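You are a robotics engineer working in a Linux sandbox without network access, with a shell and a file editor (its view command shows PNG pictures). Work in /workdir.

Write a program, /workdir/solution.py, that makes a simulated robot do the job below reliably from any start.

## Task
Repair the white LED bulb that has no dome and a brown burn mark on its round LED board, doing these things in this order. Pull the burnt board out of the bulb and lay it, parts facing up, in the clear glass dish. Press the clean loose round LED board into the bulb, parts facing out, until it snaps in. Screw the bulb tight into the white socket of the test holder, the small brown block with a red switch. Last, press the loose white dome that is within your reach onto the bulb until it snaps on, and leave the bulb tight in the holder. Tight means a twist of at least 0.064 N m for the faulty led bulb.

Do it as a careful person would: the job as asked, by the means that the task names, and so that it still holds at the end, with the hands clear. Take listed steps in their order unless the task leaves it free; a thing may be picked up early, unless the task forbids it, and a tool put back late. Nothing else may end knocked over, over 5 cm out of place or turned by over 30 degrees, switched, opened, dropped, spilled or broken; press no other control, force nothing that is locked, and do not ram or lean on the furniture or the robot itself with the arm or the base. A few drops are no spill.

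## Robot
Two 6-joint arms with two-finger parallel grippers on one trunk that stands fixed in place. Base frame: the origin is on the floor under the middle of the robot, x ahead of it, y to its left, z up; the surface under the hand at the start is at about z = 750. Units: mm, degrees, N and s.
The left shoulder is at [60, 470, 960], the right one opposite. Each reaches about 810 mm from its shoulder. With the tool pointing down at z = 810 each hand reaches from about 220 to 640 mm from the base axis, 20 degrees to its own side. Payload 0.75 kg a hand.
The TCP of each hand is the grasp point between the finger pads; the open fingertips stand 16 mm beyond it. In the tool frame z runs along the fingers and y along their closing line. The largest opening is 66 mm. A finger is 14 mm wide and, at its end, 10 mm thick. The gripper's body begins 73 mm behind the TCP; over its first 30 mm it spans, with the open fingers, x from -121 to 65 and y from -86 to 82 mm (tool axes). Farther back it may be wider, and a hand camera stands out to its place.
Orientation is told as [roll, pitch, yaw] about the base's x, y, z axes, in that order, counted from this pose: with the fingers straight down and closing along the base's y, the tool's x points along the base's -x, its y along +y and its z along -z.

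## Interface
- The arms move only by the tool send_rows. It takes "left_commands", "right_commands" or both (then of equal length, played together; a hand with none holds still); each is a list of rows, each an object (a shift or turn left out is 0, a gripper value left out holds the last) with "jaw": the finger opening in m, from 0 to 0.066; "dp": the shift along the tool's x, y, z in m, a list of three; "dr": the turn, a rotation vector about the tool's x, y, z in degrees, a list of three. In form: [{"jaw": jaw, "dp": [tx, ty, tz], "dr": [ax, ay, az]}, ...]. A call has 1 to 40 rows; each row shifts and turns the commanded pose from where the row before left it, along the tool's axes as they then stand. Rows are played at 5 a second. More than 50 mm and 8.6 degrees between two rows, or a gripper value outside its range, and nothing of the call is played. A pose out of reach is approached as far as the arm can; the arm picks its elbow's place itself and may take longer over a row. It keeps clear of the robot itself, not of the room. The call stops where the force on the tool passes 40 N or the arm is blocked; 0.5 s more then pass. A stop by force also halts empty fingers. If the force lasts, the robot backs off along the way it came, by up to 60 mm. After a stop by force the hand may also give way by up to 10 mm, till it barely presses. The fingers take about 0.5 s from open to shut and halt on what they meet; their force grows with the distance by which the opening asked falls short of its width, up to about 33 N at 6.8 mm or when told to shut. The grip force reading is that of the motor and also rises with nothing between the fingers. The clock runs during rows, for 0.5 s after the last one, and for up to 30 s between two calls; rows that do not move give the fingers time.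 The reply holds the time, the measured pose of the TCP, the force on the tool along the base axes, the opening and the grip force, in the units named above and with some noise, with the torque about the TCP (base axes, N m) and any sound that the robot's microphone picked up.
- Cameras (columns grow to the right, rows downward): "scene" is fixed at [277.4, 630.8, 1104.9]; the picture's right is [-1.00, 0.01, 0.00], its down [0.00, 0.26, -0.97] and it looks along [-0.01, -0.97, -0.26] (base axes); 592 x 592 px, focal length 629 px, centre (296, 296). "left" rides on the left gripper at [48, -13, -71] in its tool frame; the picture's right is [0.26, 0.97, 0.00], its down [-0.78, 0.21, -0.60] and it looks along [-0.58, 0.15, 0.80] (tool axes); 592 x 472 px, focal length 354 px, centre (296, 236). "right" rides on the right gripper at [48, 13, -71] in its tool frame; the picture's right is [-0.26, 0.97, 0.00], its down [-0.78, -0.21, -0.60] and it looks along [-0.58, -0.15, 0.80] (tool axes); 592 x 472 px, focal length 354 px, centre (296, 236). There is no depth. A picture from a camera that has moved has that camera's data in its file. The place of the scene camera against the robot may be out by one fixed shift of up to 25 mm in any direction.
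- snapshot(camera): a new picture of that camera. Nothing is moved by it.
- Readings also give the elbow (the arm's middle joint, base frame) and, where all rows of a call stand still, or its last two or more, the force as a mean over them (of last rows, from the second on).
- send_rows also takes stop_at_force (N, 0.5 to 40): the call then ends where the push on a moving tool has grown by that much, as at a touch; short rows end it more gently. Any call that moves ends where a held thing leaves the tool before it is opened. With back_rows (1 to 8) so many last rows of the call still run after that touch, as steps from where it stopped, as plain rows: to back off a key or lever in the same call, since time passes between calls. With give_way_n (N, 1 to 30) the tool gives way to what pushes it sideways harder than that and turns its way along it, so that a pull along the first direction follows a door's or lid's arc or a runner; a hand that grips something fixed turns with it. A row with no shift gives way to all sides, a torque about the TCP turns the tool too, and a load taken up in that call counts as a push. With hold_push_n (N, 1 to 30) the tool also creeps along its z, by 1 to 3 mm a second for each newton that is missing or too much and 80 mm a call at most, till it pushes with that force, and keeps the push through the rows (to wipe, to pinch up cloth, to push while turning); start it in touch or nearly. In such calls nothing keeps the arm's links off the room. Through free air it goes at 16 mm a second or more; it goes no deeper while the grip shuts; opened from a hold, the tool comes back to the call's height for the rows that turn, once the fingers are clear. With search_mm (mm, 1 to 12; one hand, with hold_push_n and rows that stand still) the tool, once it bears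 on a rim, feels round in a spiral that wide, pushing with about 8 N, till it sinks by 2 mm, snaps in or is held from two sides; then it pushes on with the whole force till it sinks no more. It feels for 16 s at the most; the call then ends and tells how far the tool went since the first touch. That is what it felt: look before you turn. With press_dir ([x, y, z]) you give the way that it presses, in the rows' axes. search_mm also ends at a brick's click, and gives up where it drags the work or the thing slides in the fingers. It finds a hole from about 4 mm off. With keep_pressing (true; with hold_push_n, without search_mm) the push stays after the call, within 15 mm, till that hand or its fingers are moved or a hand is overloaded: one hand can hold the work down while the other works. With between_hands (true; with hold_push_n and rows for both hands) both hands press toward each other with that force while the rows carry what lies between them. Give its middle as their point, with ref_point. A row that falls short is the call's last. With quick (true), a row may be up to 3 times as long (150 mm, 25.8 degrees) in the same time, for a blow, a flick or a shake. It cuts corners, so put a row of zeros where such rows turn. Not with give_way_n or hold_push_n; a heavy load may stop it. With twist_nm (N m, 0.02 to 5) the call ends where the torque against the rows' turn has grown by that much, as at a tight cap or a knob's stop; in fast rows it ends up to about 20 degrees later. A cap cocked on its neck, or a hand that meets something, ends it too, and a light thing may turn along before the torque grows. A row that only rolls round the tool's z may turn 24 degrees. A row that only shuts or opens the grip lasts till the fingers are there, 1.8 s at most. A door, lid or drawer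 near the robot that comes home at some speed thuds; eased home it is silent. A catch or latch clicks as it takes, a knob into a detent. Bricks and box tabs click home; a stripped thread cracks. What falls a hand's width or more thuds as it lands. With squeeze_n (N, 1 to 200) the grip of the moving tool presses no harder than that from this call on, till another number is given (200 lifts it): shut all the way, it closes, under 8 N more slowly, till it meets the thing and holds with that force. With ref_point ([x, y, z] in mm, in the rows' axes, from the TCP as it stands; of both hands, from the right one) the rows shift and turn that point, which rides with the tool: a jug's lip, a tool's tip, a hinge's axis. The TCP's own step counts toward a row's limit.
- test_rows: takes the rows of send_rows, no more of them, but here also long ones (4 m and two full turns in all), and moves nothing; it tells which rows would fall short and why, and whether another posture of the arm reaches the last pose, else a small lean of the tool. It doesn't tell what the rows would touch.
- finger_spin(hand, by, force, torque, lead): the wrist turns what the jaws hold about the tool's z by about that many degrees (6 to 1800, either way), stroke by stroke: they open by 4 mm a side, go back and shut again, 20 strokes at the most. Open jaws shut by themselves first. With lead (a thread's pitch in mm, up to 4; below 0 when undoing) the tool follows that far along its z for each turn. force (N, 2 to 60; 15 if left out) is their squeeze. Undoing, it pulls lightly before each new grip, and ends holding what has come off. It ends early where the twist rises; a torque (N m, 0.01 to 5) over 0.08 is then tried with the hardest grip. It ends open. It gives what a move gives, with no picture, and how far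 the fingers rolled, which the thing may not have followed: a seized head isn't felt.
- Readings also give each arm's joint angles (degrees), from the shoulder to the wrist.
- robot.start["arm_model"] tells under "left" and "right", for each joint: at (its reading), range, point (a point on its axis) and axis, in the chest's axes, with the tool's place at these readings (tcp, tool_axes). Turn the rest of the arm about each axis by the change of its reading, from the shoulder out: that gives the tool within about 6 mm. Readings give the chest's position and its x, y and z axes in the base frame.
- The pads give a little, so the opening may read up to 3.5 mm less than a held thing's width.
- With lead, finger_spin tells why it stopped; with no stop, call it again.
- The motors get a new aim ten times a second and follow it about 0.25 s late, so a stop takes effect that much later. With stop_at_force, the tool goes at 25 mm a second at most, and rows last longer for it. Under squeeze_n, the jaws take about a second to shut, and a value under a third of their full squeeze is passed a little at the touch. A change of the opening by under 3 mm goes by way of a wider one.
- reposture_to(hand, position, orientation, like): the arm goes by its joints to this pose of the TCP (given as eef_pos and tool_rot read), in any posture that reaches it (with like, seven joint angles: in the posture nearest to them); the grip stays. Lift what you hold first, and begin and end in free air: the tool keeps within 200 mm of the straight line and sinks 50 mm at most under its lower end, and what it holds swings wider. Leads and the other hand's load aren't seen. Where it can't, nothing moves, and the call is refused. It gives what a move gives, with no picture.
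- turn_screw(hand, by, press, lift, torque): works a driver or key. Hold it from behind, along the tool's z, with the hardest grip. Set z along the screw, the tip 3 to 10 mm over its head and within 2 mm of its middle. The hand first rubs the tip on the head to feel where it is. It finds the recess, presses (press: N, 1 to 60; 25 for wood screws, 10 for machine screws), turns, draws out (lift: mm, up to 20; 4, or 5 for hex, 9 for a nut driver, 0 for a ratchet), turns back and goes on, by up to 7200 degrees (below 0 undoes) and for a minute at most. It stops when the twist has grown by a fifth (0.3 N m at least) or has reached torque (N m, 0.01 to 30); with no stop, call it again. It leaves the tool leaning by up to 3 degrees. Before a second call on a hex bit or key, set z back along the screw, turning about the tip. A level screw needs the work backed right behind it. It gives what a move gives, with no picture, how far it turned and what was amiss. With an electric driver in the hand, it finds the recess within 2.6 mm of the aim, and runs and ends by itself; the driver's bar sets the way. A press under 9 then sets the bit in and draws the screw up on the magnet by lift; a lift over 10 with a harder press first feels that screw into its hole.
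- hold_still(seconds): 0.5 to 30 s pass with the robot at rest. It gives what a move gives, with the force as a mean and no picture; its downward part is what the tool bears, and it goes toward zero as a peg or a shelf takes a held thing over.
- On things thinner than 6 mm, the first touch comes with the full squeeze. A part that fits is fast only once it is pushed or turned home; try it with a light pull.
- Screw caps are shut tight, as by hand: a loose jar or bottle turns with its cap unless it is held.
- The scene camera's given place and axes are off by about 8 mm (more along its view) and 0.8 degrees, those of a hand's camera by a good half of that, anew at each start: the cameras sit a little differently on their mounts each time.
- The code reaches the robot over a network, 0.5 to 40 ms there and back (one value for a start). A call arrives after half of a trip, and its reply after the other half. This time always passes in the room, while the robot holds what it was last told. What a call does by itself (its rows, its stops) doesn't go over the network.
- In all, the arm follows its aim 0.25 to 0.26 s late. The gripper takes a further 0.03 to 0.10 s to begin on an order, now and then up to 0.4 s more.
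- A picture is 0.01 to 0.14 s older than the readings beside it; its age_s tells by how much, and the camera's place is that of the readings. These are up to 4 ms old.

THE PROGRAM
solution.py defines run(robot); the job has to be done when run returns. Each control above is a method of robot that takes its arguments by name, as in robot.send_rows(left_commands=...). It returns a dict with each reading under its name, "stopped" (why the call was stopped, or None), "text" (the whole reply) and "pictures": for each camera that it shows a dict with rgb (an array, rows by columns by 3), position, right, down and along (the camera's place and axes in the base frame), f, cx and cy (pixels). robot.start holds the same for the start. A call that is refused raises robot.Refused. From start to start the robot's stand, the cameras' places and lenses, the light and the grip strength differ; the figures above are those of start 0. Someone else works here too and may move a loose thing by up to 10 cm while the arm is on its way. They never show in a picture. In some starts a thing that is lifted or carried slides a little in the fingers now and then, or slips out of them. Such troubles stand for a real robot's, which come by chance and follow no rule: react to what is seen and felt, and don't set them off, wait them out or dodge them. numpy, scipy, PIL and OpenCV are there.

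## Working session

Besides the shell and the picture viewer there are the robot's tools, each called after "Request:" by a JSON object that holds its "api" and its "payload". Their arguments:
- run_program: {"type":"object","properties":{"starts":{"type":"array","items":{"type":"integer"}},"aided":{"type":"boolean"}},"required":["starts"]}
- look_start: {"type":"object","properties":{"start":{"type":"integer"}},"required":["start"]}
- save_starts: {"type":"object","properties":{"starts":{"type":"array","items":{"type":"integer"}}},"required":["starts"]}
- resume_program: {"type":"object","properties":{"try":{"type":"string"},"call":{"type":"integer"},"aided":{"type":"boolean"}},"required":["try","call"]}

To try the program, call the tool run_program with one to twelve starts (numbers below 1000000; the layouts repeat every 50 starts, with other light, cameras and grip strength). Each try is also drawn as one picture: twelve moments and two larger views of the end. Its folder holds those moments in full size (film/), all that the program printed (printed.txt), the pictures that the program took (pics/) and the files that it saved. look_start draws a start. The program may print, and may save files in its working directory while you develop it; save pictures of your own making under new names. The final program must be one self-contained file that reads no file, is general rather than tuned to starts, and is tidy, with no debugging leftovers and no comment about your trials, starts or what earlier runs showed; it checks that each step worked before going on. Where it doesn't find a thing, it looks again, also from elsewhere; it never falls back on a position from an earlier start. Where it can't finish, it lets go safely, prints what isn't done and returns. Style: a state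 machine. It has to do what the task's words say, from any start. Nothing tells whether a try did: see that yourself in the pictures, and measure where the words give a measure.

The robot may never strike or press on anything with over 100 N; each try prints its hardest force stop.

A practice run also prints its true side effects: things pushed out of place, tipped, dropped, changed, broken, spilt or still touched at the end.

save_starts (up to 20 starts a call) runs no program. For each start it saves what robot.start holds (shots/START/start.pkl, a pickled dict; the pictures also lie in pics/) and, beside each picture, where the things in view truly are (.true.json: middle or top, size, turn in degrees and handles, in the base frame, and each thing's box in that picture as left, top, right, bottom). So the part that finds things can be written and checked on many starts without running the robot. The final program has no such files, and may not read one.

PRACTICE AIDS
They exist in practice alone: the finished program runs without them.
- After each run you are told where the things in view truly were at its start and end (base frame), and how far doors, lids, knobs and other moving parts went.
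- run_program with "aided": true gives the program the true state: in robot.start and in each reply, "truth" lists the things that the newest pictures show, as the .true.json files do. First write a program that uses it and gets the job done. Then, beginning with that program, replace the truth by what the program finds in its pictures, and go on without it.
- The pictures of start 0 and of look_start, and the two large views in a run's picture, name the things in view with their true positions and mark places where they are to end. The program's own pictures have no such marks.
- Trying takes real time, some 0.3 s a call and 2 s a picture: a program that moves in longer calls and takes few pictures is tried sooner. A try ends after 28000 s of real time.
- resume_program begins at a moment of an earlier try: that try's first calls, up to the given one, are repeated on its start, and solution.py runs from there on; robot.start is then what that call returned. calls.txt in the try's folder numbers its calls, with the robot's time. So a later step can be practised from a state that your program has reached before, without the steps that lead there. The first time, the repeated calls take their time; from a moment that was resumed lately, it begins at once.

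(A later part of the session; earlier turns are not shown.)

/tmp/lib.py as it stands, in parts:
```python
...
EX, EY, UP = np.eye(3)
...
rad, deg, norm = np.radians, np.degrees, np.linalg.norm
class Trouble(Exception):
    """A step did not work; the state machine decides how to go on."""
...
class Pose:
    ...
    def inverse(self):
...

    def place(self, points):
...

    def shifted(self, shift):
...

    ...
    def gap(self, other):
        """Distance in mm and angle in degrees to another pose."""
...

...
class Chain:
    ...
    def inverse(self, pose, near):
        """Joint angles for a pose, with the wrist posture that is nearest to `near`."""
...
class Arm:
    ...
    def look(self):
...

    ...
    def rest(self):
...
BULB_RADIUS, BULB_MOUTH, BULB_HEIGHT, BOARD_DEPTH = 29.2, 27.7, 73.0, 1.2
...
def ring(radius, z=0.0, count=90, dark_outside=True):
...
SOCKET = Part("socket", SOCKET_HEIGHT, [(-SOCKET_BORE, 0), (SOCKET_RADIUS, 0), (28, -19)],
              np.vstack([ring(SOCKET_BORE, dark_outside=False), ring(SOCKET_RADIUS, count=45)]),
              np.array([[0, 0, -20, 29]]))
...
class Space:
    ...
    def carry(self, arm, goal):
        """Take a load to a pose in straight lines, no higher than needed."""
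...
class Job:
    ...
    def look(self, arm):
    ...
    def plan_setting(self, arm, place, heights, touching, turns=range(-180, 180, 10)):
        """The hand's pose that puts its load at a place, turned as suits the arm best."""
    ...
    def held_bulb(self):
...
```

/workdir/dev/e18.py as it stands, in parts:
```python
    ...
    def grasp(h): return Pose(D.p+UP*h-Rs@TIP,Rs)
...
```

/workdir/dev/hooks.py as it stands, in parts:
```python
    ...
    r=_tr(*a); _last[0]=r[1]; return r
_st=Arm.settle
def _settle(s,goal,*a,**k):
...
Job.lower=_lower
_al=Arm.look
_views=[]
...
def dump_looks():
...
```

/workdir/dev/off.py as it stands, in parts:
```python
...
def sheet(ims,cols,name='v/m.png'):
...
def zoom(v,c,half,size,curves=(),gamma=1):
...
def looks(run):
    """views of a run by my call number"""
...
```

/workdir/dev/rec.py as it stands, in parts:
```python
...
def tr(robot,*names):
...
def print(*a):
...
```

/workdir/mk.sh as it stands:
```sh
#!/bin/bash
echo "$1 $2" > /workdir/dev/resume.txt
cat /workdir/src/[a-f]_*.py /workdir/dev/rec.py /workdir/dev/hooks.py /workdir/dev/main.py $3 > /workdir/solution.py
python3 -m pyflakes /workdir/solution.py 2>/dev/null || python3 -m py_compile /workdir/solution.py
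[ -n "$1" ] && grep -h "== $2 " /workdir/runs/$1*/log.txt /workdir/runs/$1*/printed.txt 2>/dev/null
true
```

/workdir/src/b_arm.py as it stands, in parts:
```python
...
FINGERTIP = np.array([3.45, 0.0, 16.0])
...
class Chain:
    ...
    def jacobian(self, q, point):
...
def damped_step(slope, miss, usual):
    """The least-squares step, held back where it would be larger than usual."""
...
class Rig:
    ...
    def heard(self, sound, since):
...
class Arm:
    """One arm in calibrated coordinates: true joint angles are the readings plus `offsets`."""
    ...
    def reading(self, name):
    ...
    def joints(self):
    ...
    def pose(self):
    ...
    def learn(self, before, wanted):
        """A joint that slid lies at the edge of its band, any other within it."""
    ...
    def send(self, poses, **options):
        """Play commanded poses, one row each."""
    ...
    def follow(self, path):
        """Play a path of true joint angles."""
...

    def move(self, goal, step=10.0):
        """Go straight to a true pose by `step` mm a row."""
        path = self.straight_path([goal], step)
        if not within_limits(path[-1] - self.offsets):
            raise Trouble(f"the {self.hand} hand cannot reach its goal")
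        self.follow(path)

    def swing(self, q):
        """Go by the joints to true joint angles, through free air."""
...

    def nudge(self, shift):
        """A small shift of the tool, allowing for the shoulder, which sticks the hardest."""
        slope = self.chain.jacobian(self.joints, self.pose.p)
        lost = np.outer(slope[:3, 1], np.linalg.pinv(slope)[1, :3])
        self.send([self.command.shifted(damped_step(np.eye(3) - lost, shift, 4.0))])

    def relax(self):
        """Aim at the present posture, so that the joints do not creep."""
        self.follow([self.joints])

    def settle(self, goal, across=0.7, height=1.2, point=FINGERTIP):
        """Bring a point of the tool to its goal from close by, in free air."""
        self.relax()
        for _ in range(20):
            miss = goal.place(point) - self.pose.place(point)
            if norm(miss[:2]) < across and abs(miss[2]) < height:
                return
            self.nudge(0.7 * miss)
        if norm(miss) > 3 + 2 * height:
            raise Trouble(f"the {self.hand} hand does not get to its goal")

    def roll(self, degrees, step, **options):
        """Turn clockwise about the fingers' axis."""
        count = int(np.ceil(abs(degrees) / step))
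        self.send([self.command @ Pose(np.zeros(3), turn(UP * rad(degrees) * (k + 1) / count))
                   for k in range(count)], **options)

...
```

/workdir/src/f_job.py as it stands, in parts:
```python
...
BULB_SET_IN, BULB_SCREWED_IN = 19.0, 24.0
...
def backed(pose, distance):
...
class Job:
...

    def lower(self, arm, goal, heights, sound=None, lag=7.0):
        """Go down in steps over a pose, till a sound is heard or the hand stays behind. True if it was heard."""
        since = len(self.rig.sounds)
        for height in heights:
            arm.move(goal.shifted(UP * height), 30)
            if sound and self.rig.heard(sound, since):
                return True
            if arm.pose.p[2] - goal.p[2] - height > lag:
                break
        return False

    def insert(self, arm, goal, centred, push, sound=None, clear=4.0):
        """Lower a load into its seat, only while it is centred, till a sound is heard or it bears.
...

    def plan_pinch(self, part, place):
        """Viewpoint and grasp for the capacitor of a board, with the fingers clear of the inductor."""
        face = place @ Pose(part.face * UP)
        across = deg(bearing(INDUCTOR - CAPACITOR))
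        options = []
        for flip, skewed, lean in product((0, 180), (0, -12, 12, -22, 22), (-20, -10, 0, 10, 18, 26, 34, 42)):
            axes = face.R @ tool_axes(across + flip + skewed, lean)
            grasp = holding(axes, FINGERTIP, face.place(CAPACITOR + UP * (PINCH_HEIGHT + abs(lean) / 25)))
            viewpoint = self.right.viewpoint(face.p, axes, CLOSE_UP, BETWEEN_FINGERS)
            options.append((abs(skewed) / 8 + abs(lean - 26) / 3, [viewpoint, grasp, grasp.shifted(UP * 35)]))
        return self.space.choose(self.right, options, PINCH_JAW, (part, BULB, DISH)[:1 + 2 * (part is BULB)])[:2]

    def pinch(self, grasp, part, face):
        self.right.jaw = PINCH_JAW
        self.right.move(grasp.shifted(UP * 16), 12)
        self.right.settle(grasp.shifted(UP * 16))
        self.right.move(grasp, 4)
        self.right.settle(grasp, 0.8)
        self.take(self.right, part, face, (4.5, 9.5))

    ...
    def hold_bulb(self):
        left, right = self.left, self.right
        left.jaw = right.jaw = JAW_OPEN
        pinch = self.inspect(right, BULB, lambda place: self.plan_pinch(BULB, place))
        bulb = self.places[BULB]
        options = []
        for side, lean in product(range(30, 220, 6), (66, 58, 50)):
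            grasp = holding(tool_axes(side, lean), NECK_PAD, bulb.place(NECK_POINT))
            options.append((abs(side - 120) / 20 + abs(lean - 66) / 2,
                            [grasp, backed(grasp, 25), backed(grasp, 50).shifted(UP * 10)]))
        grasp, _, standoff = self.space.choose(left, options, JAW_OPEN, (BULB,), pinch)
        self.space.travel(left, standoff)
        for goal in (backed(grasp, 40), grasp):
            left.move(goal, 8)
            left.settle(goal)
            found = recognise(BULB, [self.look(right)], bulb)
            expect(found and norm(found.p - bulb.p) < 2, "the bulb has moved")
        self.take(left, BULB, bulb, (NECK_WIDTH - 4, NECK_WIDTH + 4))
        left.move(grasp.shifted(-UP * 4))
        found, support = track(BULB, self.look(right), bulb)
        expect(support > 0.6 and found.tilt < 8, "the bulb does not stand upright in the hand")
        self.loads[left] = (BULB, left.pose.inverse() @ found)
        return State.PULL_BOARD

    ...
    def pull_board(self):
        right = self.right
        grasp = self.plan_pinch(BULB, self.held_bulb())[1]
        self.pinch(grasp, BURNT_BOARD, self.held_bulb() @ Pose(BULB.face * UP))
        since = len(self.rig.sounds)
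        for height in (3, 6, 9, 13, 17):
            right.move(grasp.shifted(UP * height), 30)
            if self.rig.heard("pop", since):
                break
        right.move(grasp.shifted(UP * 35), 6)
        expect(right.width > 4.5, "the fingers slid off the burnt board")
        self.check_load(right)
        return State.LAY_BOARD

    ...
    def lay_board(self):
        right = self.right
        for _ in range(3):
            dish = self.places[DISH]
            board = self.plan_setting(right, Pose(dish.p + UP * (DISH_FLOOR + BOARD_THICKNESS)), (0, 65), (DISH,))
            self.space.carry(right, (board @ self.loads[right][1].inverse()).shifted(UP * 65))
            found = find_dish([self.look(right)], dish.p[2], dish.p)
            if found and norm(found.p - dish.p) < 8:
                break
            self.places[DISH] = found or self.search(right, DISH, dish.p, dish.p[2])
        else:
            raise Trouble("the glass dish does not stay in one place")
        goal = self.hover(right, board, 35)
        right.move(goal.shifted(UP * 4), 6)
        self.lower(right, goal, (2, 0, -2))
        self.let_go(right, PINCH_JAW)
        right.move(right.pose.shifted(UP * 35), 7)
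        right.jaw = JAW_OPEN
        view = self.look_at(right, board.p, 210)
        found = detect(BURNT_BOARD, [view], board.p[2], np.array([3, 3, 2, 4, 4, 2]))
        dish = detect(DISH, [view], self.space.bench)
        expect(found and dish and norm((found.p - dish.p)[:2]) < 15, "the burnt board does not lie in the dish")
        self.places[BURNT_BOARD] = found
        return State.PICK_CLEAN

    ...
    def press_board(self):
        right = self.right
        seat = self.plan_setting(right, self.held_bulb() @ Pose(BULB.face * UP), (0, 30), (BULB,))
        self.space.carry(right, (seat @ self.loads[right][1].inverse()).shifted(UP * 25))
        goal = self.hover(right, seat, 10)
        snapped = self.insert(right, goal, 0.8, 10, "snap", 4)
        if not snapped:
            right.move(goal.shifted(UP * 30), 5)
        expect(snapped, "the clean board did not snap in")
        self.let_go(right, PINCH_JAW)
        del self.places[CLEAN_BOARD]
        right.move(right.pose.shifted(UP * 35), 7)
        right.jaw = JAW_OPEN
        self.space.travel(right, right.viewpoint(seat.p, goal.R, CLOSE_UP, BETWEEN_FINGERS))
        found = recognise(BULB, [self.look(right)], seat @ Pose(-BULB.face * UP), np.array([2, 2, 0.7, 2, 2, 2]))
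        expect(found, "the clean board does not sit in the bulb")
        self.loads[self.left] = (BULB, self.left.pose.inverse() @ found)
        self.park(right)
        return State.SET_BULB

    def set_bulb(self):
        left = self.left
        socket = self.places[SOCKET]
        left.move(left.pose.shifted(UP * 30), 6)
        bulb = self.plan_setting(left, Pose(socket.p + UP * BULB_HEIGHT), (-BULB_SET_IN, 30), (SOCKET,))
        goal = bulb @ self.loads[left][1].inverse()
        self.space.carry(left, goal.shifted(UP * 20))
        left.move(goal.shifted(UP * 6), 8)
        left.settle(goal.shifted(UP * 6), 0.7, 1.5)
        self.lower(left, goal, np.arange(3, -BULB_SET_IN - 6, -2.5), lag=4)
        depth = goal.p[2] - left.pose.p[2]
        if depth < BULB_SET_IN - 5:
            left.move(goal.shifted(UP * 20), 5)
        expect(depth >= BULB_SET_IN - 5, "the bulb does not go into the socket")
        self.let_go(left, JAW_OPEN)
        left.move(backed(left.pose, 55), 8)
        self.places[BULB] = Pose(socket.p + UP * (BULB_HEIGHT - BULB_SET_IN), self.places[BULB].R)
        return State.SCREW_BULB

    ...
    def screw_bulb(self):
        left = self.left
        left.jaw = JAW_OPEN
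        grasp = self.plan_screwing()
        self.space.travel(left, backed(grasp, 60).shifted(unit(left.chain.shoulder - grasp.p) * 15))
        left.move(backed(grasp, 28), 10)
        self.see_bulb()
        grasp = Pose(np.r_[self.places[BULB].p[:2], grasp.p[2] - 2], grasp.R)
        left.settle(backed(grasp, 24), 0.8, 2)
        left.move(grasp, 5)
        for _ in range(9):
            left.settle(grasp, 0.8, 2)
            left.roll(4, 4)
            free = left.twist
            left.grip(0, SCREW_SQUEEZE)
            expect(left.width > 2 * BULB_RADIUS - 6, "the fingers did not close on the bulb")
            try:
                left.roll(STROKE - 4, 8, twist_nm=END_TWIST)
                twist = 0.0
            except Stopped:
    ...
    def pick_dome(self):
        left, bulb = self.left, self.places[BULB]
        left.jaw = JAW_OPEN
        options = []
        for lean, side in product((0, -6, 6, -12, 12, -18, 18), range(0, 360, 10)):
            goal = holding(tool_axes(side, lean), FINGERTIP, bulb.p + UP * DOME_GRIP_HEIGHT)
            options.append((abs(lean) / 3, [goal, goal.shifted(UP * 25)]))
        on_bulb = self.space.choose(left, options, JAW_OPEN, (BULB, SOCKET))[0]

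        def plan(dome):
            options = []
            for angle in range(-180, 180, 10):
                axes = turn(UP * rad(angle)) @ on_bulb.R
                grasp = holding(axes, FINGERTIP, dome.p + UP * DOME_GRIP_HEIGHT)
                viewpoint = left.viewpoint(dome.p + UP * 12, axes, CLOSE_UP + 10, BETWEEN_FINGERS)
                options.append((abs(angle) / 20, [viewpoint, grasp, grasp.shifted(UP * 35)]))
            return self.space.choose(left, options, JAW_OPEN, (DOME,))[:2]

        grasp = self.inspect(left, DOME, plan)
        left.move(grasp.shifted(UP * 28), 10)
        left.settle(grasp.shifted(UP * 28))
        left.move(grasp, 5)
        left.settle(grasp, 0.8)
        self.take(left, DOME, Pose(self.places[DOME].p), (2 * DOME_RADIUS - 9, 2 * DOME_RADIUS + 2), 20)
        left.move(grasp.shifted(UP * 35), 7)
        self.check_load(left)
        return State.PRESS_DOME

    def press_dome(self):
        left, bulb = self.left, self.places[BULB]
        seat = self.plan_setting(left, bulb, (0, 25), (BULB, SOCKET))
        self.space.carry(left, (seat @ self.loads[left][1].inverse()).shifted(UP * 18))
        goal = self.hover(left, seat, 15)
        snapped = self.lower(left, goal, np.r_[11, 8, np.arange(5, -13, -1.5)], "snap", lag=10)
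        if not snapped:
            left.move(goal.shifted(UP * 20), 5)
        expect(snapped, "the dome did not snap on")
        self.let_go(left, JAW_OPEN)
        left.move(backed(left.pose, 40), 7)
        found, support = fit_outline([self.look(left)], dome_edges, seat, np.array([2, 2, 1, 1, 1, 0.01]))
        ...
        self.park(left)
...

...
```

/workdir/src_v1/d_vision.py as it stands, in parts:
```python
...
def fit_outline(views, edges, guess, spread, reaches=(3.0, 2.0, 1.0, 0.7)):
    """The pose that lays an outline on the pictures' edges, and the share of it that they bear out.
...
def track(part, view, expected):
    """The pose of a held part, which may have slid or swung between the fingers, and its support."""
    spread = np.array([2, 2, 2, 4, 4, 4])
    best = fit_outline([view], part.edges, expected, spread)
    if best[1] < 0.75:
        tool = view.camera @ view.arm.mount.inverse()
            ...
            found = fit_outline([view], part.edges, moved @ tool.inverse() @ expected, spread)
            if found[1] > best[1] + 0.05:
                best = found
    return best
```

View /workdir/v/m.png

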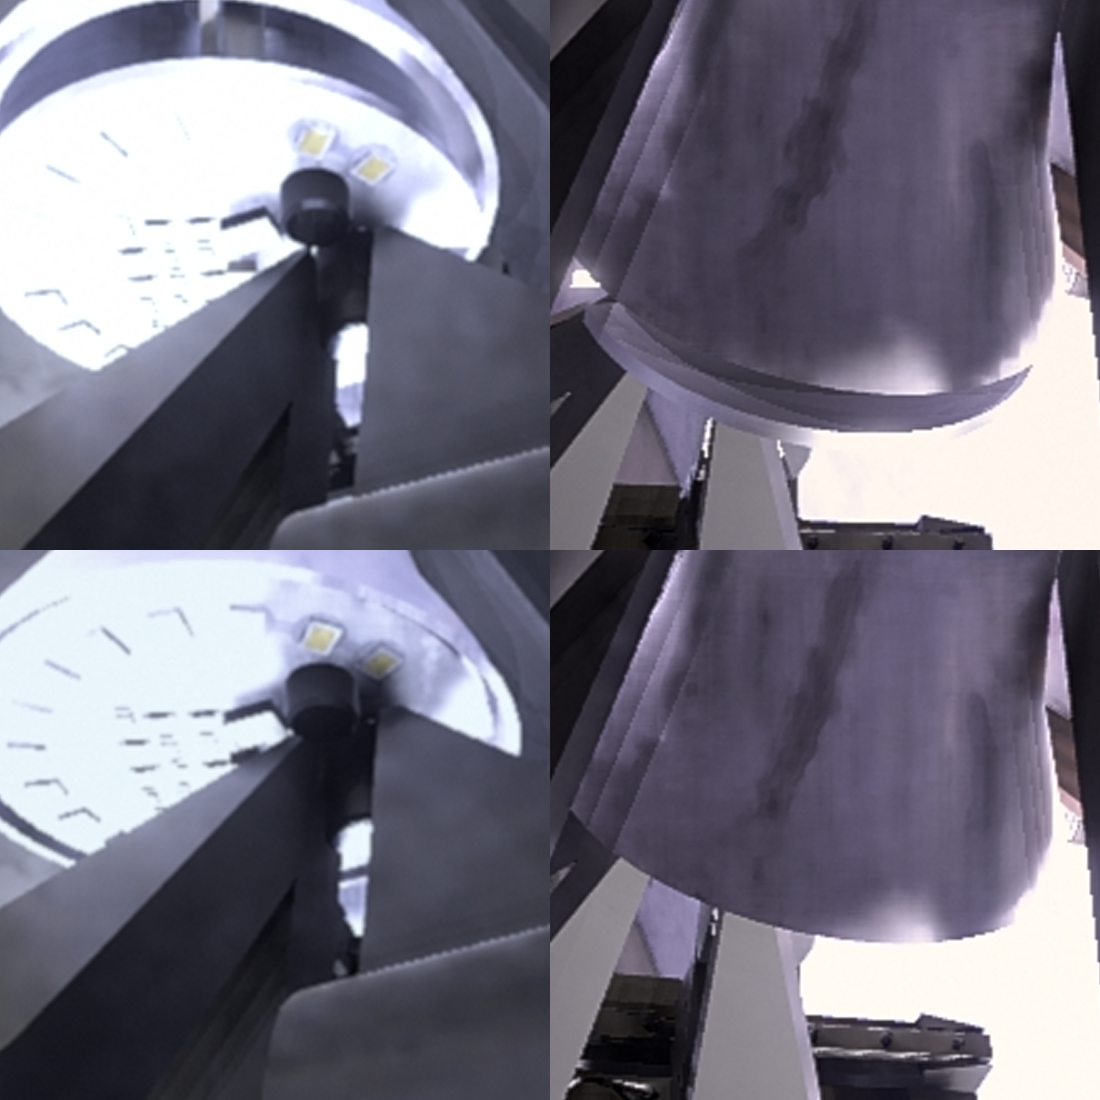

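```bash
cd /workdir && python3 - <<'EOF'
p='src/f_job.py'; s=open(p).read()
a=s.index('    def lower(self'); b=s.index('    def plan_pinch(')
s=s[:a]+'''    def insert(self, arm, goal, centred, clear, push, sound=None):
        """Lower a load to its seat while it is centred, till a sound is heard or the hand presses on it.

        It is free of the seat from `clear` mm up; the aim may run `push` mm ahead. True if the sound was heard.
        """
        since, point = len(self.rig.sounds), self.loads[arm][1].p
        offset, pressed = arm.pose.place(point) - goal.place(point), 0.0
        for _ in range(60):
            print(f"   {offset} pressed {pressed:.1f} F {arm.reading('ft_force')} ang {arm.pose.gap(goal)[1]:.1f}")
            if (sound and self.rig.heard(sound, since)) or pressed > push:
                break
            astray = norm(offset[:2]) / centred
            ready = astray < 1 + 0.3 * abs(offset[2] - clear) + pressed / 20
            down = (1.5 if pressed < 6 and abs(offset[2] - clear) < 6 else 3.0) * ready
            arm.nudge(np.r_[-0.7 * offset[:2] * (astray > 0.4), -down])
            before, offset = offset, arm.pose.place(point) - goal.place(point)
            pressed = max(0.0, pressed + down + offset[2] - before[2])
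        arm.relax()
        return bool(sound) and self.rig.heard(sound, since)

'''+s[b:]
s=s.replace('self.insert(right, goal, 0.8, 10, "snap", 4)','self.insert(right, goal, 0.7, 4, 32, "snap")')
s=s.replace('''        self.right.move(grasp.shifted(UP * 16), 12)
        self.right.settle(grasp.shifted(UP * 16))
        self.right.move(grasp, 4)
        self.right.settle(grasp, 0.8)
''','''        self.right.move(grasp.shifted(UP * 16), 12)
        self.right.settle(grasp.shifted(UP * 16), 1.5, 3)
        self.right.descend(grasp)
''')
s=s.replace('''        right.move(goal.shifted(UP * 4), 6)
        self.lower(right, goal, (2, 0, -2))
''','''        right.move(goal.shifted(UP * 8), 6)
        right.relax()
        self.insert(right, goal, 3, 0, 6)
''')
s=s.replace('''        left.move(grasp.shifted(-UP * 4))
''','''        left.nudge(-UP * 2)
''')
s=s.replace('''        left.move(goal.shifted(UP * 6), 8)
        left.settle(goal.shifted(UP * 6), 0.7, 1.5)
        self.lower(left, goal, np.arange(3, -BULB_SET_IN - 6, -2.5), lag=4)
''','''        left.move(goal.shifted(UP * 8), 8)
        left.settle(goal.shifted(UP * 8), 1.5, 2.5)
        self.insert(left, goal, 0.8, -2, 10)
''')
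s=s.replace('''        left.settle(grasp.shifted(UP * 28))
        left.move(grasp, 5)
        left.settle(grasp, 0.8)
''','''        left.settle(grasp.shifted(UP * 28), 1.0, 3)
        left.descend(grasp)
''')
s=s.replace('''self.lower(left, goal, np.r_[11, 8, np.arange(5, -13, -1.5)], "snap", lag=10)''','''self.insert(left, goal, 0.7, 4, 40, "snap")''')
open(p,'w').write(s)
p='src/b_arm.py'; s=open(p).read()
a=s.index('    def settle(self'); b=s.index('    def roll(self')
s=s[:a]+'''    def descend(self, goal, across=0.7, height=1.2):
        """Bring the fingertips to their goal by small shifts, from close by or from above it."""
        for _ in range(30):
            miss = goal.place(FINGERTIP) - self.pose.place(FINGERTIP)
            if norm(miss[:2]) < across and abs(miss[2]) < height:
                return
            self.nudge(np.clip(0.7 * miss, -4, 4))
        if norm(miss) > 3 + 2 * height:
            raise Trouble(f"the {self.hand} hand does not get to its goal")

    def settle(self, goal, across=0.7, height=1.2):
        """End a move through free air exactly."""
        self.relax()
        self.descend(goal, across, height)

'''+s[b:]
s=s.replace('''        self.follow(path)

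    def swing''','''        before = ([self.joints] + path)[-2]
        self.follow(path)
        if free:
            self.learn(before, path[-1])

    def swing''').replace('def move(self, goal, step=10.0):','def move(self, goal, step=10.0, free=True):')
open(p,'w').write(s)
p='src/f_job.py'; s=open(p).read()
s=s.replace("right.move(grasp.shifted(UP * height), 30)","right.move(grasp.shifted(UP * height), 30, free=False)")
open(p,'w').write(s)
p='dev/hooks.py'; s=open(p).read()
a=s.index('_st=Arm.settle'); b=s.index('_al=Arm.look')
s=s[:a]+'''_st=Arm.descend
def _settle(s,goal,*a,**k):
    n=s.rig.robot.n; _st(s,goal,*a,**k); n=s.rig.robot.n-n
    print('  descend',s.hand,n,goal.place(FINGERTIP)-s.pose.place(FINGERTIP),'elbow',round(deg(s.joints[2])),'bias',(100*deg(s.bias)).round())
Arm.descend=_settle
'''+s[b:]
open(p,'w').write(s)
EOF
./mk.sh
```

```text
(no output)
```

Request:
{"api": "run_program", "payload": {"starts": [1,3,2], "aided": true}}

```text
start 1: the program ran to its end; ended at 218 s after 230 calls; force stops 0; side effects: bulb is still touched; picture: runs/041_start1/film.png
truly, at the start (base frame, mm): faulty led bulb middle [420.0, 0.0, 786.0], turned -90.0 degrees; faulty led board middle [420.0, 0.0, 827.0], turned -90.0 degrees; glass dish middle [420.0, -200.0, 763.0], turned -90.0 degrees; bulb test holder middle [597.0, 169.0, 775.0], turned -90.0 degrees; new led board middle [400.0, -100.0, 757.0], turned -90.0 degrees; bulb diffuser middle [410.0, 120.0, 768.0], turned -90.0 degrees; black crocodile clip middle [573.0, -89.0, 754.0], turned 176.0 degrees; green hook clip middle [589.0, -45.0, 753.0], turned 99.0 degrees; yellow hook clip middle [601.0, -43.0, 753.0], turned 96.0 degrees; bulb test switch middle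 [596.0, 136.0, 778.0], turned to -12.0 degrees (shut -12.0, open 12.0); red hook clip middle [615.0, -54.0, 753.0], turned 103.0 degrees
truly, at the end (base frame, mm): faulty led bulb middle [592.0, 198.0, 972.0], turned -65.0 degrees; faulty led board middle [422.0, -199.0, 761.0], turned -85.0 degrees; glass dish middle [420.0, -200.0, 763.0], turned -90.0 degrees; bulb test holder middle [597.0, 169.0, 775.0], turned -90.0 degrees; new led board middle [592.0, 197.0, 1012.0], turned -55.0 degrees; bulb test switch middle [596.0, 136.0, 778.0], turned to -12.0 degrees (shut -12.0, open 12.0); hot air wand middle [674.0, 210.0, 780.0], turned 90.0 degrees; bulb test holder cord middle [591.0, 279.0, 767.0]; bulb test holder plug middle [615.0, 352.0, 781.0], turned 0.0 degrees; bulb diffuser middle [410.0, 120.0, 768.0], turned -90.0 degrees; usb lead socket middle [627.0, -26.0, 754.0], turned 95.0 degrees; yellow hook clip middle [601.0, -43.0, 753.0], turned 96.0 degrees; green hook clip middle [589.0, -45.0, 753.0], turned 99.0 degrees; red lead plug middle [637.0, -55.0, 754.0], turned 104.0 degrees; red hook clip middle [615.0, -54.0, 753.0], turned 103.0 degrees; hot air hose middle [736.0, -41.0, 765.0]
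truly, parts that move: bulb test switch turns from -12 (shut) to 12 (open) degrees: -12 at the start, -12 to -12 on the way, -12 at the end
TROUBLE SET_BULB the left hand does not get to its goal call 230
sounds ['pop', 'snap']

start 3: the program ran to its end; ended at 241 s after 260 calls; force stops 0; side effects: bulb is still touched; picture: runs/041_start3/film.png
truly, at the start (base frame, mm): faulty led bulb middle [420.0, 50.0, 786.0], turned -90.0 degrees; faulty led board middle [420.0, 50.0, 827.0], turned -90.0 degrees; glass dish middle [420.0, -150.0, 763.0], turned -90.0 degrees; bulb test holder middle [597.0, 220.0, 775.0], turned -90.0 degrees; new led board middle [400.0, -50.0, 757.0], turned -90.0 degrees; black crocodile clip middle [573.0, -39.0, 754.0], turned 176.0 degrees; green hook clip middle [589.0, 5.0, 753.0], turned 99.0 degrees; yellow hook clip middle [601.0, 7.0, 753.0], turned 96.0 degrees; red hook clip middle [615.0, -4.0, 753.0], turned 103.0 degrees; red lead plug middle [637.0, -5.0, 754.0], turned 104.0 degrees; usb lead socket middle [627.0, 24.0, 754.0], turned 95.0 degrees; green hook clip lead middle [671.0, -150.0, 752.0]; bulb diffuser middle [410.0, 170.0, 768.0], turned -90.0 degrees; yellow hook clip lead middle [675.0, -147.0, 752.0]; red hook clip lead middle [684.0, -149.0, 752.0]; black tester clip middle [646.0, -290.0, 755.0], turned -56.0 degrees
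truly, at the end (base frame, mm): faulty led bulb middle [588.0, 253.0, 970.0], turned -70.0 degrees; faulty led board middle [418.0, -148.0, 761.0], turned -87.0 degrees; glass dish middle [419.0, -151.0, 763.0], turned -90.0 degrees; bulb test holder middle [597.0, 220.0, 775.0], turned -90.0 degrees; bulb test switch middle [596.0, 186.0, 778.0], turned to -12.0 degrees (shut -12.0, open 12.0); hot air wand middle [674.0, 260.0, 780.0], turned 90.0 degrees; bulb test holder cord middle [591.0, 329.0, 767.0]; bulb test holder plug middle [615.0, 402.0, 781.0], turned 0.0 degrees; bulb diffuser middle [410.0, 170.0, 768.0], turned -90.0 degrees; usb lead socket middle [627.0, 24.0, 754.0], turned 95.0 degrees; yellow hook clip middle [601.0, 7.0, 753.0], turned 96.0 degrees; green hook clip middle [589.0, 5.0, 753.0], turned 99.0 degrees; red lead plug middle [637.0, -5.0, 754.0], turned 104.0 degrees; red hook clip middle [615.0, -4.0, 753.0], turned 103.0 degrees; hot air hose middle [736.0, 9.0, 765.0]; black crocodile clip middle [573.0, -39.0, 754.0], turned 176.0 degrees
truly, parts that move: bulb test switch turns from -12 (shut) to 12 (open) degrees: -12 at the start, -12 to -12 on the way, -12 at the end; tweezer leaf turns from 0 (shut) to 4 (open) degrees: -0 at the start, -0 to -0 on the way, -0 at the end
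TROUBLE SET_BULB the left hand does not get to its goal call 260
sounds ['pop', 'snap']

start 2: the program ran to its end; ended at 200 s after 204 calls; force stops 0; side effects: bulb is still touched; picture: runs/041_start2/film.png
truly, at the start (base frame, mm): faulty led bulb middle [320.0, 0.0, 786.0], turned -90.0 degrees; faulty led board middle [320.0, 0.0, 827.0], turned -90.0 degrees; glass dish middle [320.0, -200.0, 763.0], turned -90.0 degrees; bulb test holder middle [497.0, 169.0, 775.0], turned -90.0 degrees; bulb diffuser middle [310.0, 120.0, 768.0], turned -90.0 degrees; bulb test switch middle [496.0, 136.0, 778.0], turned to -12.0 degrees (shut -12.0, open 12.0); bulb test holder cord middle [491.0, 279.0, 767.0]; hot air wand middle [574.0, 210.0, 780.0], turned 90.0 degrees; bulb test holder plug middle [515.0, 352.0, 781.0], turned 0.0 degrees; new led board middle [300.0, -100.0, 757.0], turned -90.0 degrees; usb lead socket middle [527.0, -26.0, 754.0], turned 95.0 degrees; green hook clip middle [489.0, -45.0, 753.0], turned 99.0 degrees; yellow hook clip middle [501.0, -43.0, 753.0], turned 96.0 degrees; red hook clip middle [515.0, -54.0, 753.0], turned 103.0 degrees; red lead plug middle [537.0, -55.0, 754.0], turned 104.0 degrees; black crocodile clip middle [473.0, -89.0, 754.0], turned 176.0 degrees
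truly, at the end (base frame, mm): faulty led bulb middle [497.0, 200.0, 853.0], turned -9.0 degrees; faulty led board middle [319.0, -199.0, 761.0], turned -88.0 degrees; glass dish middle [319.0, -200.0, 763.0], turned -90.0 degrees; bulb test holder middle [497.0, 169.0, 775.0], turned -90.0 degrees; new led board middle [498.0, 200.0, 893.0], turned -8.0 degrees; bulb test switch middle [496.0, 136.0, 778.0], turned to -12.0 degrees (shut -12.0, open 12.0); hot air wand middle [574.0, 210.0, 780.0], turned 90.0 degrees; bulb test holder cord middle [491.0, 279.0, 767.0]; bulb test holder plug middle [515.0, 352.0, 781.0], turned 0.0 degrees; bulb diffuser middle [310.0, 120.0, 768.0], turned -90.0 degrees; usb lead socket middle [527.0, -26.0, 754.0], turned 95.0 degrees; yellow hook clip middle [501.0, -43.0, 753.0], turned 96.0 degrees; green hook clip middle [489.0, -45.0, 753.0], turned 99.0 degrees; red lead plug middle [537.0, -55.0, 754.0], turned 104.0 degrees; red hook clip middle [515.0, -54.0, 753.0], turned 103.0 degrees; hot air hose middle [636.0, -41.0, 765.0]
truly, parts that move: bulb test switch turns from -12 (shut) to 12 (open) degrees: -12 at the start, -12 to -12 on the way, -12 at the end
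TROUBLE SET_BULB the bulb does not go into the socket call 204
sounds ['pop', 'snap']
```

```bash
cd /workdir && for s in 1 3; do cut -c1-130 runs/041_start$s/log.txt | grep -v '^   \[' | grep -v File | tail -n +3; done; sed -n '/== PRESS_BOARD/,$p' runs/041_start2/log.txt | cut -c1-130
```

```text
  choose left [559.8 202.9 858. ] side 180 lean 20>180 gap 47 term 7 pose 0 q [-32.  49.  64.  13.  51. -39.]
== HOLD_BULB call 69 t=73.8
  choose right [429.4 -35.1 878.2] side -72 lean 26>-72 gap 64 term 7 pose 1 q [ 42.  53.  54.  26.  65. -76.]
  choose left [412.7  10.7 788.1] side 114 lean 66>114 gap 10 term 2 pose 0 q [-46.  56.  94.  29. -39. -16.]
  descend left 0 [0.3 0.2 0.4] elbow 103 bias [  0.   2.  -5.  12. -18. -29.]
  descend left 4 [0.1 0.1 0.1] elbow 94 bias [-21.   1. -23. -27.  15.  10.]
== PULL_BOARD call 91 t=93.5
  choose right [435.6 -41.6 872.1] side -73 lean 34>-71 gap 26 term 2 pose 1 q [ 38.  53.  58.  37.  62. -85.]
  descend right 4 [-0.9 -0.7 -0.6] elbow 57 bias [  4.   6.  19.  50.  23. -14.]
  descend right 13 [0.7 0.  0.9] elbow 61 bias [  4.   6.  19.  50.  23. -14.]
  load [-0.1 -0.8  0. ] [ 1.  -0.8 -0. ] w 7.1 sup 0.88
== LAY_BOARD call 119 t=117.1
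  choose right [ 406.2 -203.4  772.1] side -72 lean 35>-73 gap 48 term 9 pose 0 q [  23.   47.   94.   50.   47. -123.]
  descend right 2 [-0.1  0.  -1.5] elbow 95 bias [-7. 23. -6. 15. 38. 34.]
  load [-0.1  0.5 -1.1] [ 0.3 -0.2 -0. ] w 7.1 sup 1.0
  descend right 2 [1.4 0.1 1.1] elbow 94 bias [-17.  23. -40.  20.  50.   6.]
  load [ 0.1  0.3 -0.3] [-0.1 -0.2 -0. ] w 7.1 sup 1.0
  choose right [ 418.5 -230.4  879.6] side -80 lean 0>-180 gap 88 term 10 pose 0 q [ 34.  33.  85.   0.  63. -66.]
== PICK_CLEAN call 146 t=142.8
  choose right [435.3 -43.6 873.9] side -73 lean 34>-71 gap 26 term 2 pose 1 q [ 38.  52.  59.  37.  62. -85.]
  choose right [ 409.6 -134.9  809. ] side -72 lean 26>-72 gap 27 term 9 pose 0 q [ 34.  45.  83.  34.  49. -96.]
  descend right 0 [-0.5  0.5 -2.4] elbow 84 bias [ -4.   9.  18.  11.   3. -34.]
  descend right 14 [-0.3 -0.3  0.7] elbow 84 bias [ -4.   9.  18.  11.   3. -34.]
  load [-0.3  1.7  0.5] [0.1 0.8 0. ] w 6.9 sup 1.0
== PRESS_BOARD call 172 t=164.7
  choose right [410.4  -7.5 842.6] side -62 lean 27>-61 gap 13 term 2 pose 0 q [ 44.  60.  48.  28.  67. -84.]
  descend right 2 [-1.2 -0.6 -1.6] elbow 48 bias [ 16. -10.  29.  23. -36.  -8.]
  load [ 0.2  0.3 -0.2] [ 0.  -0.4 -0. ] w 6.9 sup 0.87
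== SET_BULB call 196 t=187.6
  choose left [584.3 209.1 819.4] side 132 lean 67>135 gap 31 term 5 pose 0 q [-18.  53.  92.  43. -37. -24.]
TROUBLE SET_BULB the left hand does not get to its goal call 230
    self.descend(goal, across, height)
    ~~~~~~~~~~~~^^^^^^^^^^^^^^^^^^^^^^
    n=s.rig.robot.n; _st(s,goal,*a,**k); n=s.rig.robot.n-n
                     ~~~^^^^^^^^^^^^^^^
    raise Trouble(f"the {self.hand} hand does not get to its goal")

sounds ['pop', 'snap']
  choose left [577.3 237.1 854.5] side 180 lean 20>180 gap 44 term 7 pose 0 q [-27.  49.  65.  12.  49. -34.]
== HOLD_BULB call 69 t=74.8
  choose right [433.8   0.4 879.6] side -86 lean 26>-86 gap 65 term 7 pose 1 q [ 45.  55.  50.  23.  59. -58.]
  choose left [421.9  48.1 788.5] side 114 lean 66>114 gap 10 term 2 pose 0 q [-42.  55.  99.  34. -42. -16.]
  descend left 6 [-0.1  0.2 -0.2] elbow 107 bias [ 15.   8.   6.  28.  -2. -26.]
  descend left 4 [-0.1 -0.4  0.3] elbow 99 bias [-30.  19.  -8. -39. -11.  43.]
== PULL_BOARD call 97 t=99.1
  choose right [446.9  -7.4 873.4] side -73 lean 35>-70 gap 30 term 2 pose 1 q [ 40.  60.  45.  36.  67. -80.]
  descend right 2 [-1.1 -0.9 -1.4] elbow 44 bias [  2.  12.  -6.  57.  15. -34.]
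  descend right 28 [0.4 0.2 0.3] elbow 46 bias [  2.  12.  -6.  57.  15. -34.]
  load [-0.6 -1.7  0.5] [ 0.9 -0.  -0. ] w 7.1 sup 0.9
== LAY_BOARD call 134 t=128.3
  choose right [ 412.5 -165.7  772.5] side -72 lean 34>-71 gap 48 term 9 pose 0 q [  27.   49.   88.   47.   48. -115.]
  descend right 3 [ 0.7  0.3 -0.1] elbow 88 bias [ 2.  4. -7.  5. 17. 32.]
  load [ 0.  -0.1  0.1] [0.3 0.1 0. ] w 7.1 sup 1.0
  choose right [ 427.5 -192.9  880.9] side -80 lean 0>-180 gap 90 term 10 pose 0 q [ 37.  37.  77.   0.  66. -63.]
== PICK_CLEAN call 158 t=151.5
  choose right [447.4  -8.  874.4] side -73 lean 35>-70 gap 30 term 2 pose 1 q [ 40.  60.  45.  36.  67. -81.]
  choose right [420.4 -97.1 809.4] side -73 lean 26>-73 gap 28 term 9 pose 0 q [ 37.  50.  74.  32.  51. -89.]
  descend right 0 [-0.5 -0.7 -2.3] elbow 75 bias [-1. -2. 27. 40. -4. -4.]
  descend right 24 [-0.3  0.4 -0.3] elbow 75 bias [-1. -2. 27. 40. -4. -4.]
  load [-1.3  0.8  0.5] [0.5 0.4 0. ] w 7.2 sup 1.0
== PRESS_BOARD call 194 t=181.1
  choose right [415.3  30.1 843. ] side -74 lean 28>-72 gap 16 term 2 pose 0 q [ 47.  63.  42.  27.  63. -69.]
  descend right 1 [-0.7 -0.3 -2.5] elbow 41 bias [  7. -47.  82.   4. -20.  10.]
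  load [ 0.1  0.2 -0.1] [-0. -0. -0.] w 7.2 sup 0.85
== SET_BULB call 226 t=210.2
  choose left [602.  245.6 816.1] side 133 lean 69>134 gap 26 term 5 pose 0 q [-12.  55.  90.  50. -42. -27.]
TROUBLE SET_BULB the left hand does not get to its goal call 260
    self.descend(goal, across, height)
    ~~~~~~~~~~~~^^^^^^^^^^^^^^^^^^^^^^
    n=s.rig.robot.n; _st(s,goal,*a,**k); n=s.rig.robot.n-n
                     ~~~^^^^^^^^^^^^^^^
    raise Trouble(f"the {self.hand} hand does not get to its goal")

sounds ['pop', 'snap']
== PRESS_BOARD call 161 t=154.1
  choose right [310.  -12.2 841.1] side -71 lean 29>-74 gap 30 term 2 pose 0 q [ 53.  43.  81.  34.  43. -78.]
  descend right 3 [-0.1 -0.5  0. ] elbow 81 bias [-1. -1.  4. 26. 20. -2.]
  load [-0.1  0.1  0.8] [ 6.3  1.4 -0.1] w 6.9 sup 0.79
  descend right 0 [0.  1.1 0.7] elbow 75 bias [ 19. -17.  16.  -4. -32.  38.]
  load [-0.1 -0.5  0.1] [-5.5 -0.8  0.1] w 6.9 sup 0.91
   [-0.1 -1.4  9.3] pressed 0.0 F [0.4, 0.6, -0.5] ang 5.7
   [ 0.8 -0.3  9.9] pressed 2.1 F [2.0, 3.4, 1.6] ang 5.4
   [1.1 0.8 9.7] pressed 3.4 F [5.6, 6.4, 3.0] ang 5.2
   [-0.1  0.2  8.3] pressed 3.4 F [4.7, 7.8, 2.2] ang 5.3
   [-0.4 -0.6  6.7] pressed 3.3 F [5.6, 7.2, 3.3] ang 5.3
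   [-1.  -0.6  5.5] pressed 3.6 F [4.4, 6.3, 3.7] ang 5.1
   [-1.1 -0.9  4.6] pressed 2.8 F [4.2, 6.0, 2.7] ang 5.1
   [-0.9 -0.6  4.6] pressed 2.8 F [2.2, 2.3, 4.7] ang 5.1
   [-0.9 -0.5  4.6] pressed 2.7 F [1.8, 1.3, 5.4] ang 5.1
   [-0.5 -0.6  4.2] pressed 2.4 F [3.4, 5.0, 4.5] ang 5.0
   [-0.3 -0.4  3.8] pressed 3.5 F [1.8, 2.6, 7.2] ang 4.8
   [-0.3 -0.3  2. ] pressed 3.1 F [2.3, 1.4, 6.9] ang 4.7
   [ 0.  -0.   1.7] pressed 4.4 F [1.7, 0.7, 8.3] ang 4.6
   [-0.  -0.1  1. ] pressed 5.2 F [2.2, -0.1, 8.6] ang 4.5
== SET_BULB call 194 t=188.0
  choose left [496.3 202.7 820.3] side 132 lean 68>134 gap 26 term 5 pose 0 q [-23.  46. 111.  29. -48. -11.]
  descend left 1 [-0.4 -0.7 -1.4] elbow 112 bias [ -2.  -4.  21.  22.  -6. -14.]
   [0.5 0.6 9.4] pressed 0.0 F [3.9, -1.1, -7.0] ang 0.4
   [-0.3  0.2  6.9] pressed 0.5 F [3.1, -0.6, -10.8] ang 1.0
   [-0.9 -0.8 10.1] pressed 6.6 F [2.6, -0.3, -11.5] ang 0.9
   [-0.9 -1.5 15. ] pressed 14.6 F [0.0, 0.1, -12.0] ang 1.0
TROUBLE SET_BULB the bulb does not go into the socket call 204
  File "solution.py", line 1488, in step
    return getattr(self, state.name.lower())()
           ~~~~~~~~~~~~~~~~~~~~~~~~~~~~~~~~~^^
  File "solution.py", line 1384, in set_bulb
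    expect(depth >= BULB_SET_IN - 5, "the bulb does not go into the socket")
    ~~~~~~^^^^^^^^^^^^^^^^^^^^^^^^^^^^^^^^^^^^^^^^^^^^^^^^^^^^^^^^^^^^^^^^^^
  File "solution.py", line 1088, in expect
    raise Trouble(complaint)

sounds ['pop', 'snap']
```

```bash
cd /workdir && python3 - <<'EOF'
p='src/b_arm.py'; s=open(p).read()
a=s.index('    def nudge(self'); b=s.index('    def relax(')
s=s[:a]+'''    def nudge(self, shift, axes):
        """A small shift. The shoulder sticks the hardest, so it is left out where the other joints will do."""
        slope = self.chain.jacobian(self.joints, self.pose.p)
        by_shoulder = np.outer(slope[:3, 1], np.linalg.pinv(slope)[1, :3])
        if np.trace(by_shoulder) < 0.5:
            self.send([self.command.shifted(damped_step(np.eye(3) - by_shoulder, shift, 4.0))])
        else:
            self.move(Pose(self.pose.p + shift, axes))

'''+s[b:]
s=s.replace("self.nudge(np.clip(0.7 * miss, -4, 4))","self.nudge(np.clip(0.7 * miss, -4, 4), goal.R)")
s=s.replace("def descend(self, goal, across=0.7, height=1.2):","def descend(self, goal, across=1.2, height=1.5):").replace("def settle(self, goal, across=0.7, height=1.2):","def settle(self, goal, across=1.2, height=1.5):")
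open(p,'w').write(s)
p='src/f_job.py'; s=open(p).read()
s=s.replace("arm.nudge(np.r_[-0.7 * offset[:2] * (astray > 0.4), -down])","arm.nudge(np.r_[-0.7 * offset[:2] * (astray > 0.4), -down], goal.R)")
s=s.replace('''        offset, pressed = arm.pose.place(point) - goal.place(point), 0.0
''','''        offset, pressed, bias = arm.pose.place(point) - goal.place(point), 0.0, arm.bias
''').replace('''        arm.relax()
        return bool(sound)''','''        arm.bias = bias
        arm.relax()
        return bool(sound)''')
s=s.replace('''        left.nudge(-UP * 2)
''','''        left.relax()
''')
s=s.replace("left.settle(backed(grasp, 24), 0.8, 2)","left.settle(backed(grasp, 24), 1.2, 3)").replace("left.settle(grasp, 0.8, 2)","left.settle(grasp, 1.0, 2)")
open(p,'w').write(s)
p='src/d_vision.py'; s=open(p).read()
s=s.replace('''    spread = np.array([2, 2, 2, 4, 4, 4])
    best = fit_outline([view], part.edges, expected, spread)
    if best[1] < 0.75:''','''    spread = np.array([2, 2, 2, 4, 4, 4])
    best = fit_outline([view], part.edges, expected, np.array([1.5, 1.5, 1.5, 0.7, 0.7, 2]), (2.0, 1.0, 0.7))
    if best[1] < 0.7:''').replace("if found[1] > best[1] + 0.05:","if found[1] > best[1] + 0.1:")
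open(p,'w').write(s)
EOF
./mk.sh 041_start1 SET_BULB
```

```text
== SET_BULB call 196 t=187.6
```

Request:
{"api": "resume_program", "payload": {"try": "041_start1", "call": 196, "aided": true}}

```text
start 1: the program ran to its end; ended at 227 s after 36 calls; force stops 0; side effects: none; picture: runs/042_start1/film.png
truly, at the start (base frame, mm): faulty led bulb middle [420.0, 0.0, 786.0], turned -90.0 degrees; faulty led board middle [420.0, 0.0, 827.0], turned -90.0 degrees; glass dish middle [420.0, -200.0, 763.0], turned -90.0 degrees; bulb test holder middle [597.0, 169.0, 775.0], turned -90.0 degrees; new led board middle [400.0, -100.0, 757.0], turned -90.0 degrees; bulb diffuser middle [410.0, 120.0, 768.0], turned -90.0 degrees; black crocodile clip middle [573.0, -89.0, 754.0], turned 176.0 degrees; green hook clip middle [589.0, -45.0, 753.0], turned 99.0 degrees; yellow hook clip middle [601.0, -43.0, 753.0], turned 96.0 degrees; bulb test switch middle [596.0, 136.0, 778.0], turned to -12.0 degrees (shut -12.0, open 12.0); red hook clip middle [615.0, -54.0, 753.0], turned 103.0 degrees
truly, at the end (base frame, mm): faulty led bulb middle [597.0, 198.0, 808.0], turned -64.0 degrees; faulty led board middle [423.0, -199.0, 761.0], turned -87.0 degrees; glass dish middle [420.0, -200.0, 763.0], turned -90.0 degrees; bulb test holder middle [597.0, 169.0, 775.0], turned -90.0 degrees; new led board middle [597.0, 198.0, 849.0], turned -54.0 degrees; bulb test switch middle [596.0, 136.0, 778.0], turned to -12.0 degrees (shut -12.0, open 12.0); hot air wand middle [674.0, 210.0, 780.0], turned 90.0 degrees; bulb test holder cord middle [591.0, 279.0, 767.0]; bulb diffuser middle [410.0, 120.0, 768.0], turned -90.0 degrees; usb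 lead socket middle [627.0, -26.0, 754.0], turned 95.0 degrees; yellow hook clip middle [601.0, -43.0, 753.0], turned 96.0 degrees; green hook clip middle [589.0, -45.0, 753.0], turned 99.0 degrees; red lead plug middle [637.0, -55.0, 754.0], turned 104.0 degrees; red hook clip middle [615.0, -54.0, 753.0], turned 103.0 degrees; hot air hose middle [736.0, -41.0, 765.0]; black crocodile clip middle [573.0, -89.0, 754.0], turned 176.0 degrees
truly, parts that move: bulb test switch turns from -12 (shut) to 12 (open) degrees: -12 at the start, -12 to -12 on the way, -12 at the end
TROUBLE SCREW_BULB the bulb does not show in the socket call 232
sounds ['pop', 'snap']
```

```bash
cd /workdir && cut -c1-130 runs/042*/log.txt | grep -v 'File\|\^\^'
```

```text
== SET_BULB call 196 t=186.7
  choose left [584.3 209.1 819.4] side 132 lean 67>135 gap 31 term 5 pose 0 q [-18.  53.  92.  43. -37. -24.]
  descend left 1 [-0.9  0.8 -2. ] elbow 93 bias [ 11.   1.  -1. -10. -27.   9.]
   [ 0.8 -0.7 10. ] pressed 0.0 F [2.2, -1.8, 3.4] ang 0.4
   [-0.5  0.   5.5] pressed 0.0 F [-12.0, 2.1, 6.9] ang 0.3
   [0.8 1.3 3.1] pressed 0.5 F [-8.4, 3.3, 5.4] ang 0.4
   [-0.5 -0.2  0.5] pressed 0.0 F [-12.7, 2.6, 6.2] ang 0.2
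   [-1.2 -1.3 -0.2] pressed 0.8 F [-8.6, 2.0, 7.1] ang 0.6
   [ 0.9  1.3 -2.2] pressed 0.0 F [6.7, -0.9, -7.6] ang 0.5
   [-0.4 -0.3 -1.4] pressed 0.8 F [-11.0, 2.6, 6.6] ang 0.2
   [ 0.3  0.5 -2.7] pressed 1.0 F [-12.5, 4.7, 6.0] ang 0.3
   [ 0.9  0.2 -3.5] pressed 1.7 F [-8.8, 3.8, 6.5] ang 0.4
   [-0.1 -1.  -4.2] pressed 2.5 F [-10.6, 2.4, 6.3] ang 0.4
   [-0.2 -0.6 -5.9] pressed 2.3 F [-13.8, 4.2, 5.6] ang 0.6
   [ 0.9  0.4 -7.5] pressed 2.3 F [1.0, -0.4, 4.7] ang 0.1
   [ 1.   1.  -8.7] pressed 2.5 F [-5.0, 2.4, 4.9] ang 0.5
   [  0.1  -0.1 -11.8] pressed 2.4 F [-12.2, 4.8, 6.2] ang 0.1
   [  1.   -0.6 -13.9] pressed 3.3 F [-12.0, 4.0, 7.5] ang 0.2
   [  1.   -0.5 -15.9] pressed 4.4 F [3.2, -1.3, 3.9] ang 0.5
   [  0.8   0.6 -18.3] pressed 4.9 F [1.7, 0.6, 2.9] ang 0.3
   [  0.7   0.1 -19.6] pressed 6.6 F [-9.0, 5.2, 7.9] ang 0.3
   [ -0.7   0.6 -24.5] pressed 4.7 F [-9.6, 2.5, 7.1] ang 0.5
   [  0.6   1.4 -27.2] pressed 5.0 F [-12.6, 6.7, 9.1] ang 0.6
   [  0.2   0.  -27.4] pressed 7.9 F [-12.6, 5.4, 11.3] ang 0.6
   [  0.7  -0.4 -27.1] pressed 11.1 F [-15.0, 7.8, 12.1] ang 0.7
== SCREW_BULB call 225 t=215.7
  choose left [590.1 204.9 853.4] side 130 lean 10>153 gap 20 term 4 pose 0 q [-27.  60.  42.   0.  68.  23.]
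TROUBLE SCREW_BULB the bulb does not show in the socket call 232
    self.see_bulb()
    expect(found, "the bulb does not show in the socket")
    raise Trouble(complaint)

sounds ['pop', 'snap']
```

```bash
cd /workdir && cat > t.py <<'EOF'
exec(open('dev/off.py').read())
V=looks('042'); ks=sorted(V)
for k in ks: print(k,[ (n,V[k].T[n]['centre'],V[k].T[n].get('tilt')) for n in ('faulty led bulb','new led board')])
v=V[ks[-1]]
sheet([v.rgb[:, 60:532],zoom(v,np.array([595,200,845.]),100,472,[ring(29.2)[:,:3]+[597,200,854]])],2)
EOF
python3 t.py; grep -n "heard\|stopped" runs/042*/replies.txt | head; ls runs/042*/film
```

```text
232 [('faulty led bulb', [597.0, 198.0, 808.0], 0), ('new led board', [597.0, 198.0, 849.0], 0)]
00_0s.png
01_18s.png
02_30s.png
03_47s.png
04_77s.png
05_93s.png
06_104s.png
07_123s.png
08_145s.png
09_172s.png
10_193s.png
11_227s.png
```

View /workdir/v/m.png

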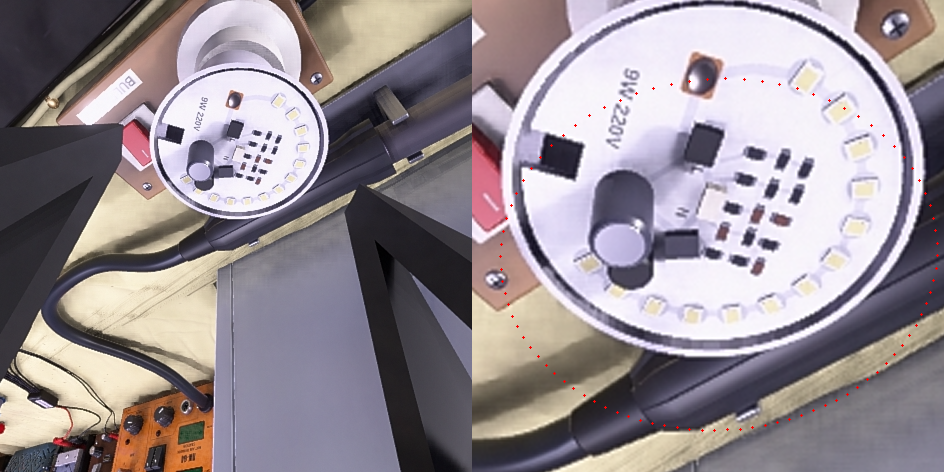

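```bash
cd /workdir && cat > dev/x1.py <<'EOF'
def experiment(job,robot):
    self=job; left=self.left
    socket = self.places[SOCKET]
    left.move(left.pose.shifted(UP * 30), 6)
    bulb = self.plan_setting(left, Pose(socket.p + UP * BULB_HEIGHT), (-BULB_SET_IN, 30), (SOCKET,))
    goal = bulb @ self.loads[left][1].inverse()
    self.space.carry(left, goal.shifted(UP * 20))
    print('socket',socket.p,'inhand',self.loads[left][1].p,self.loads[left][1].R[:,2]*100)
    def info(t):
        left.rest(); left.look(); b=self.held_bulb(); print(t,'model mid',b.place([0,0,-37])-socket.p,'tilt',deg(b.R[:2,2]),tr(robot,'faulty led bulb','new led board'),left.reading('ft_force'))
    for off in ((0,0),(0,2),(0,1),(0,3.5),(-2,2)):
        g=goal.shifted([*off,0])
        left.move(g.shifted(UP * 8), 5)
        left.settle(g.shifted(UP * 8), 1.0, 2.5)
        info(f'hover {off}')
        self.insert(left, g, 0.8, -2, 10)
        info('in')
    dump_looks()
EOF
./mk.sh 041_start1 SET_BULB dev/x1.py
```

```text
== SET_BULB call 196 t=187.6
```

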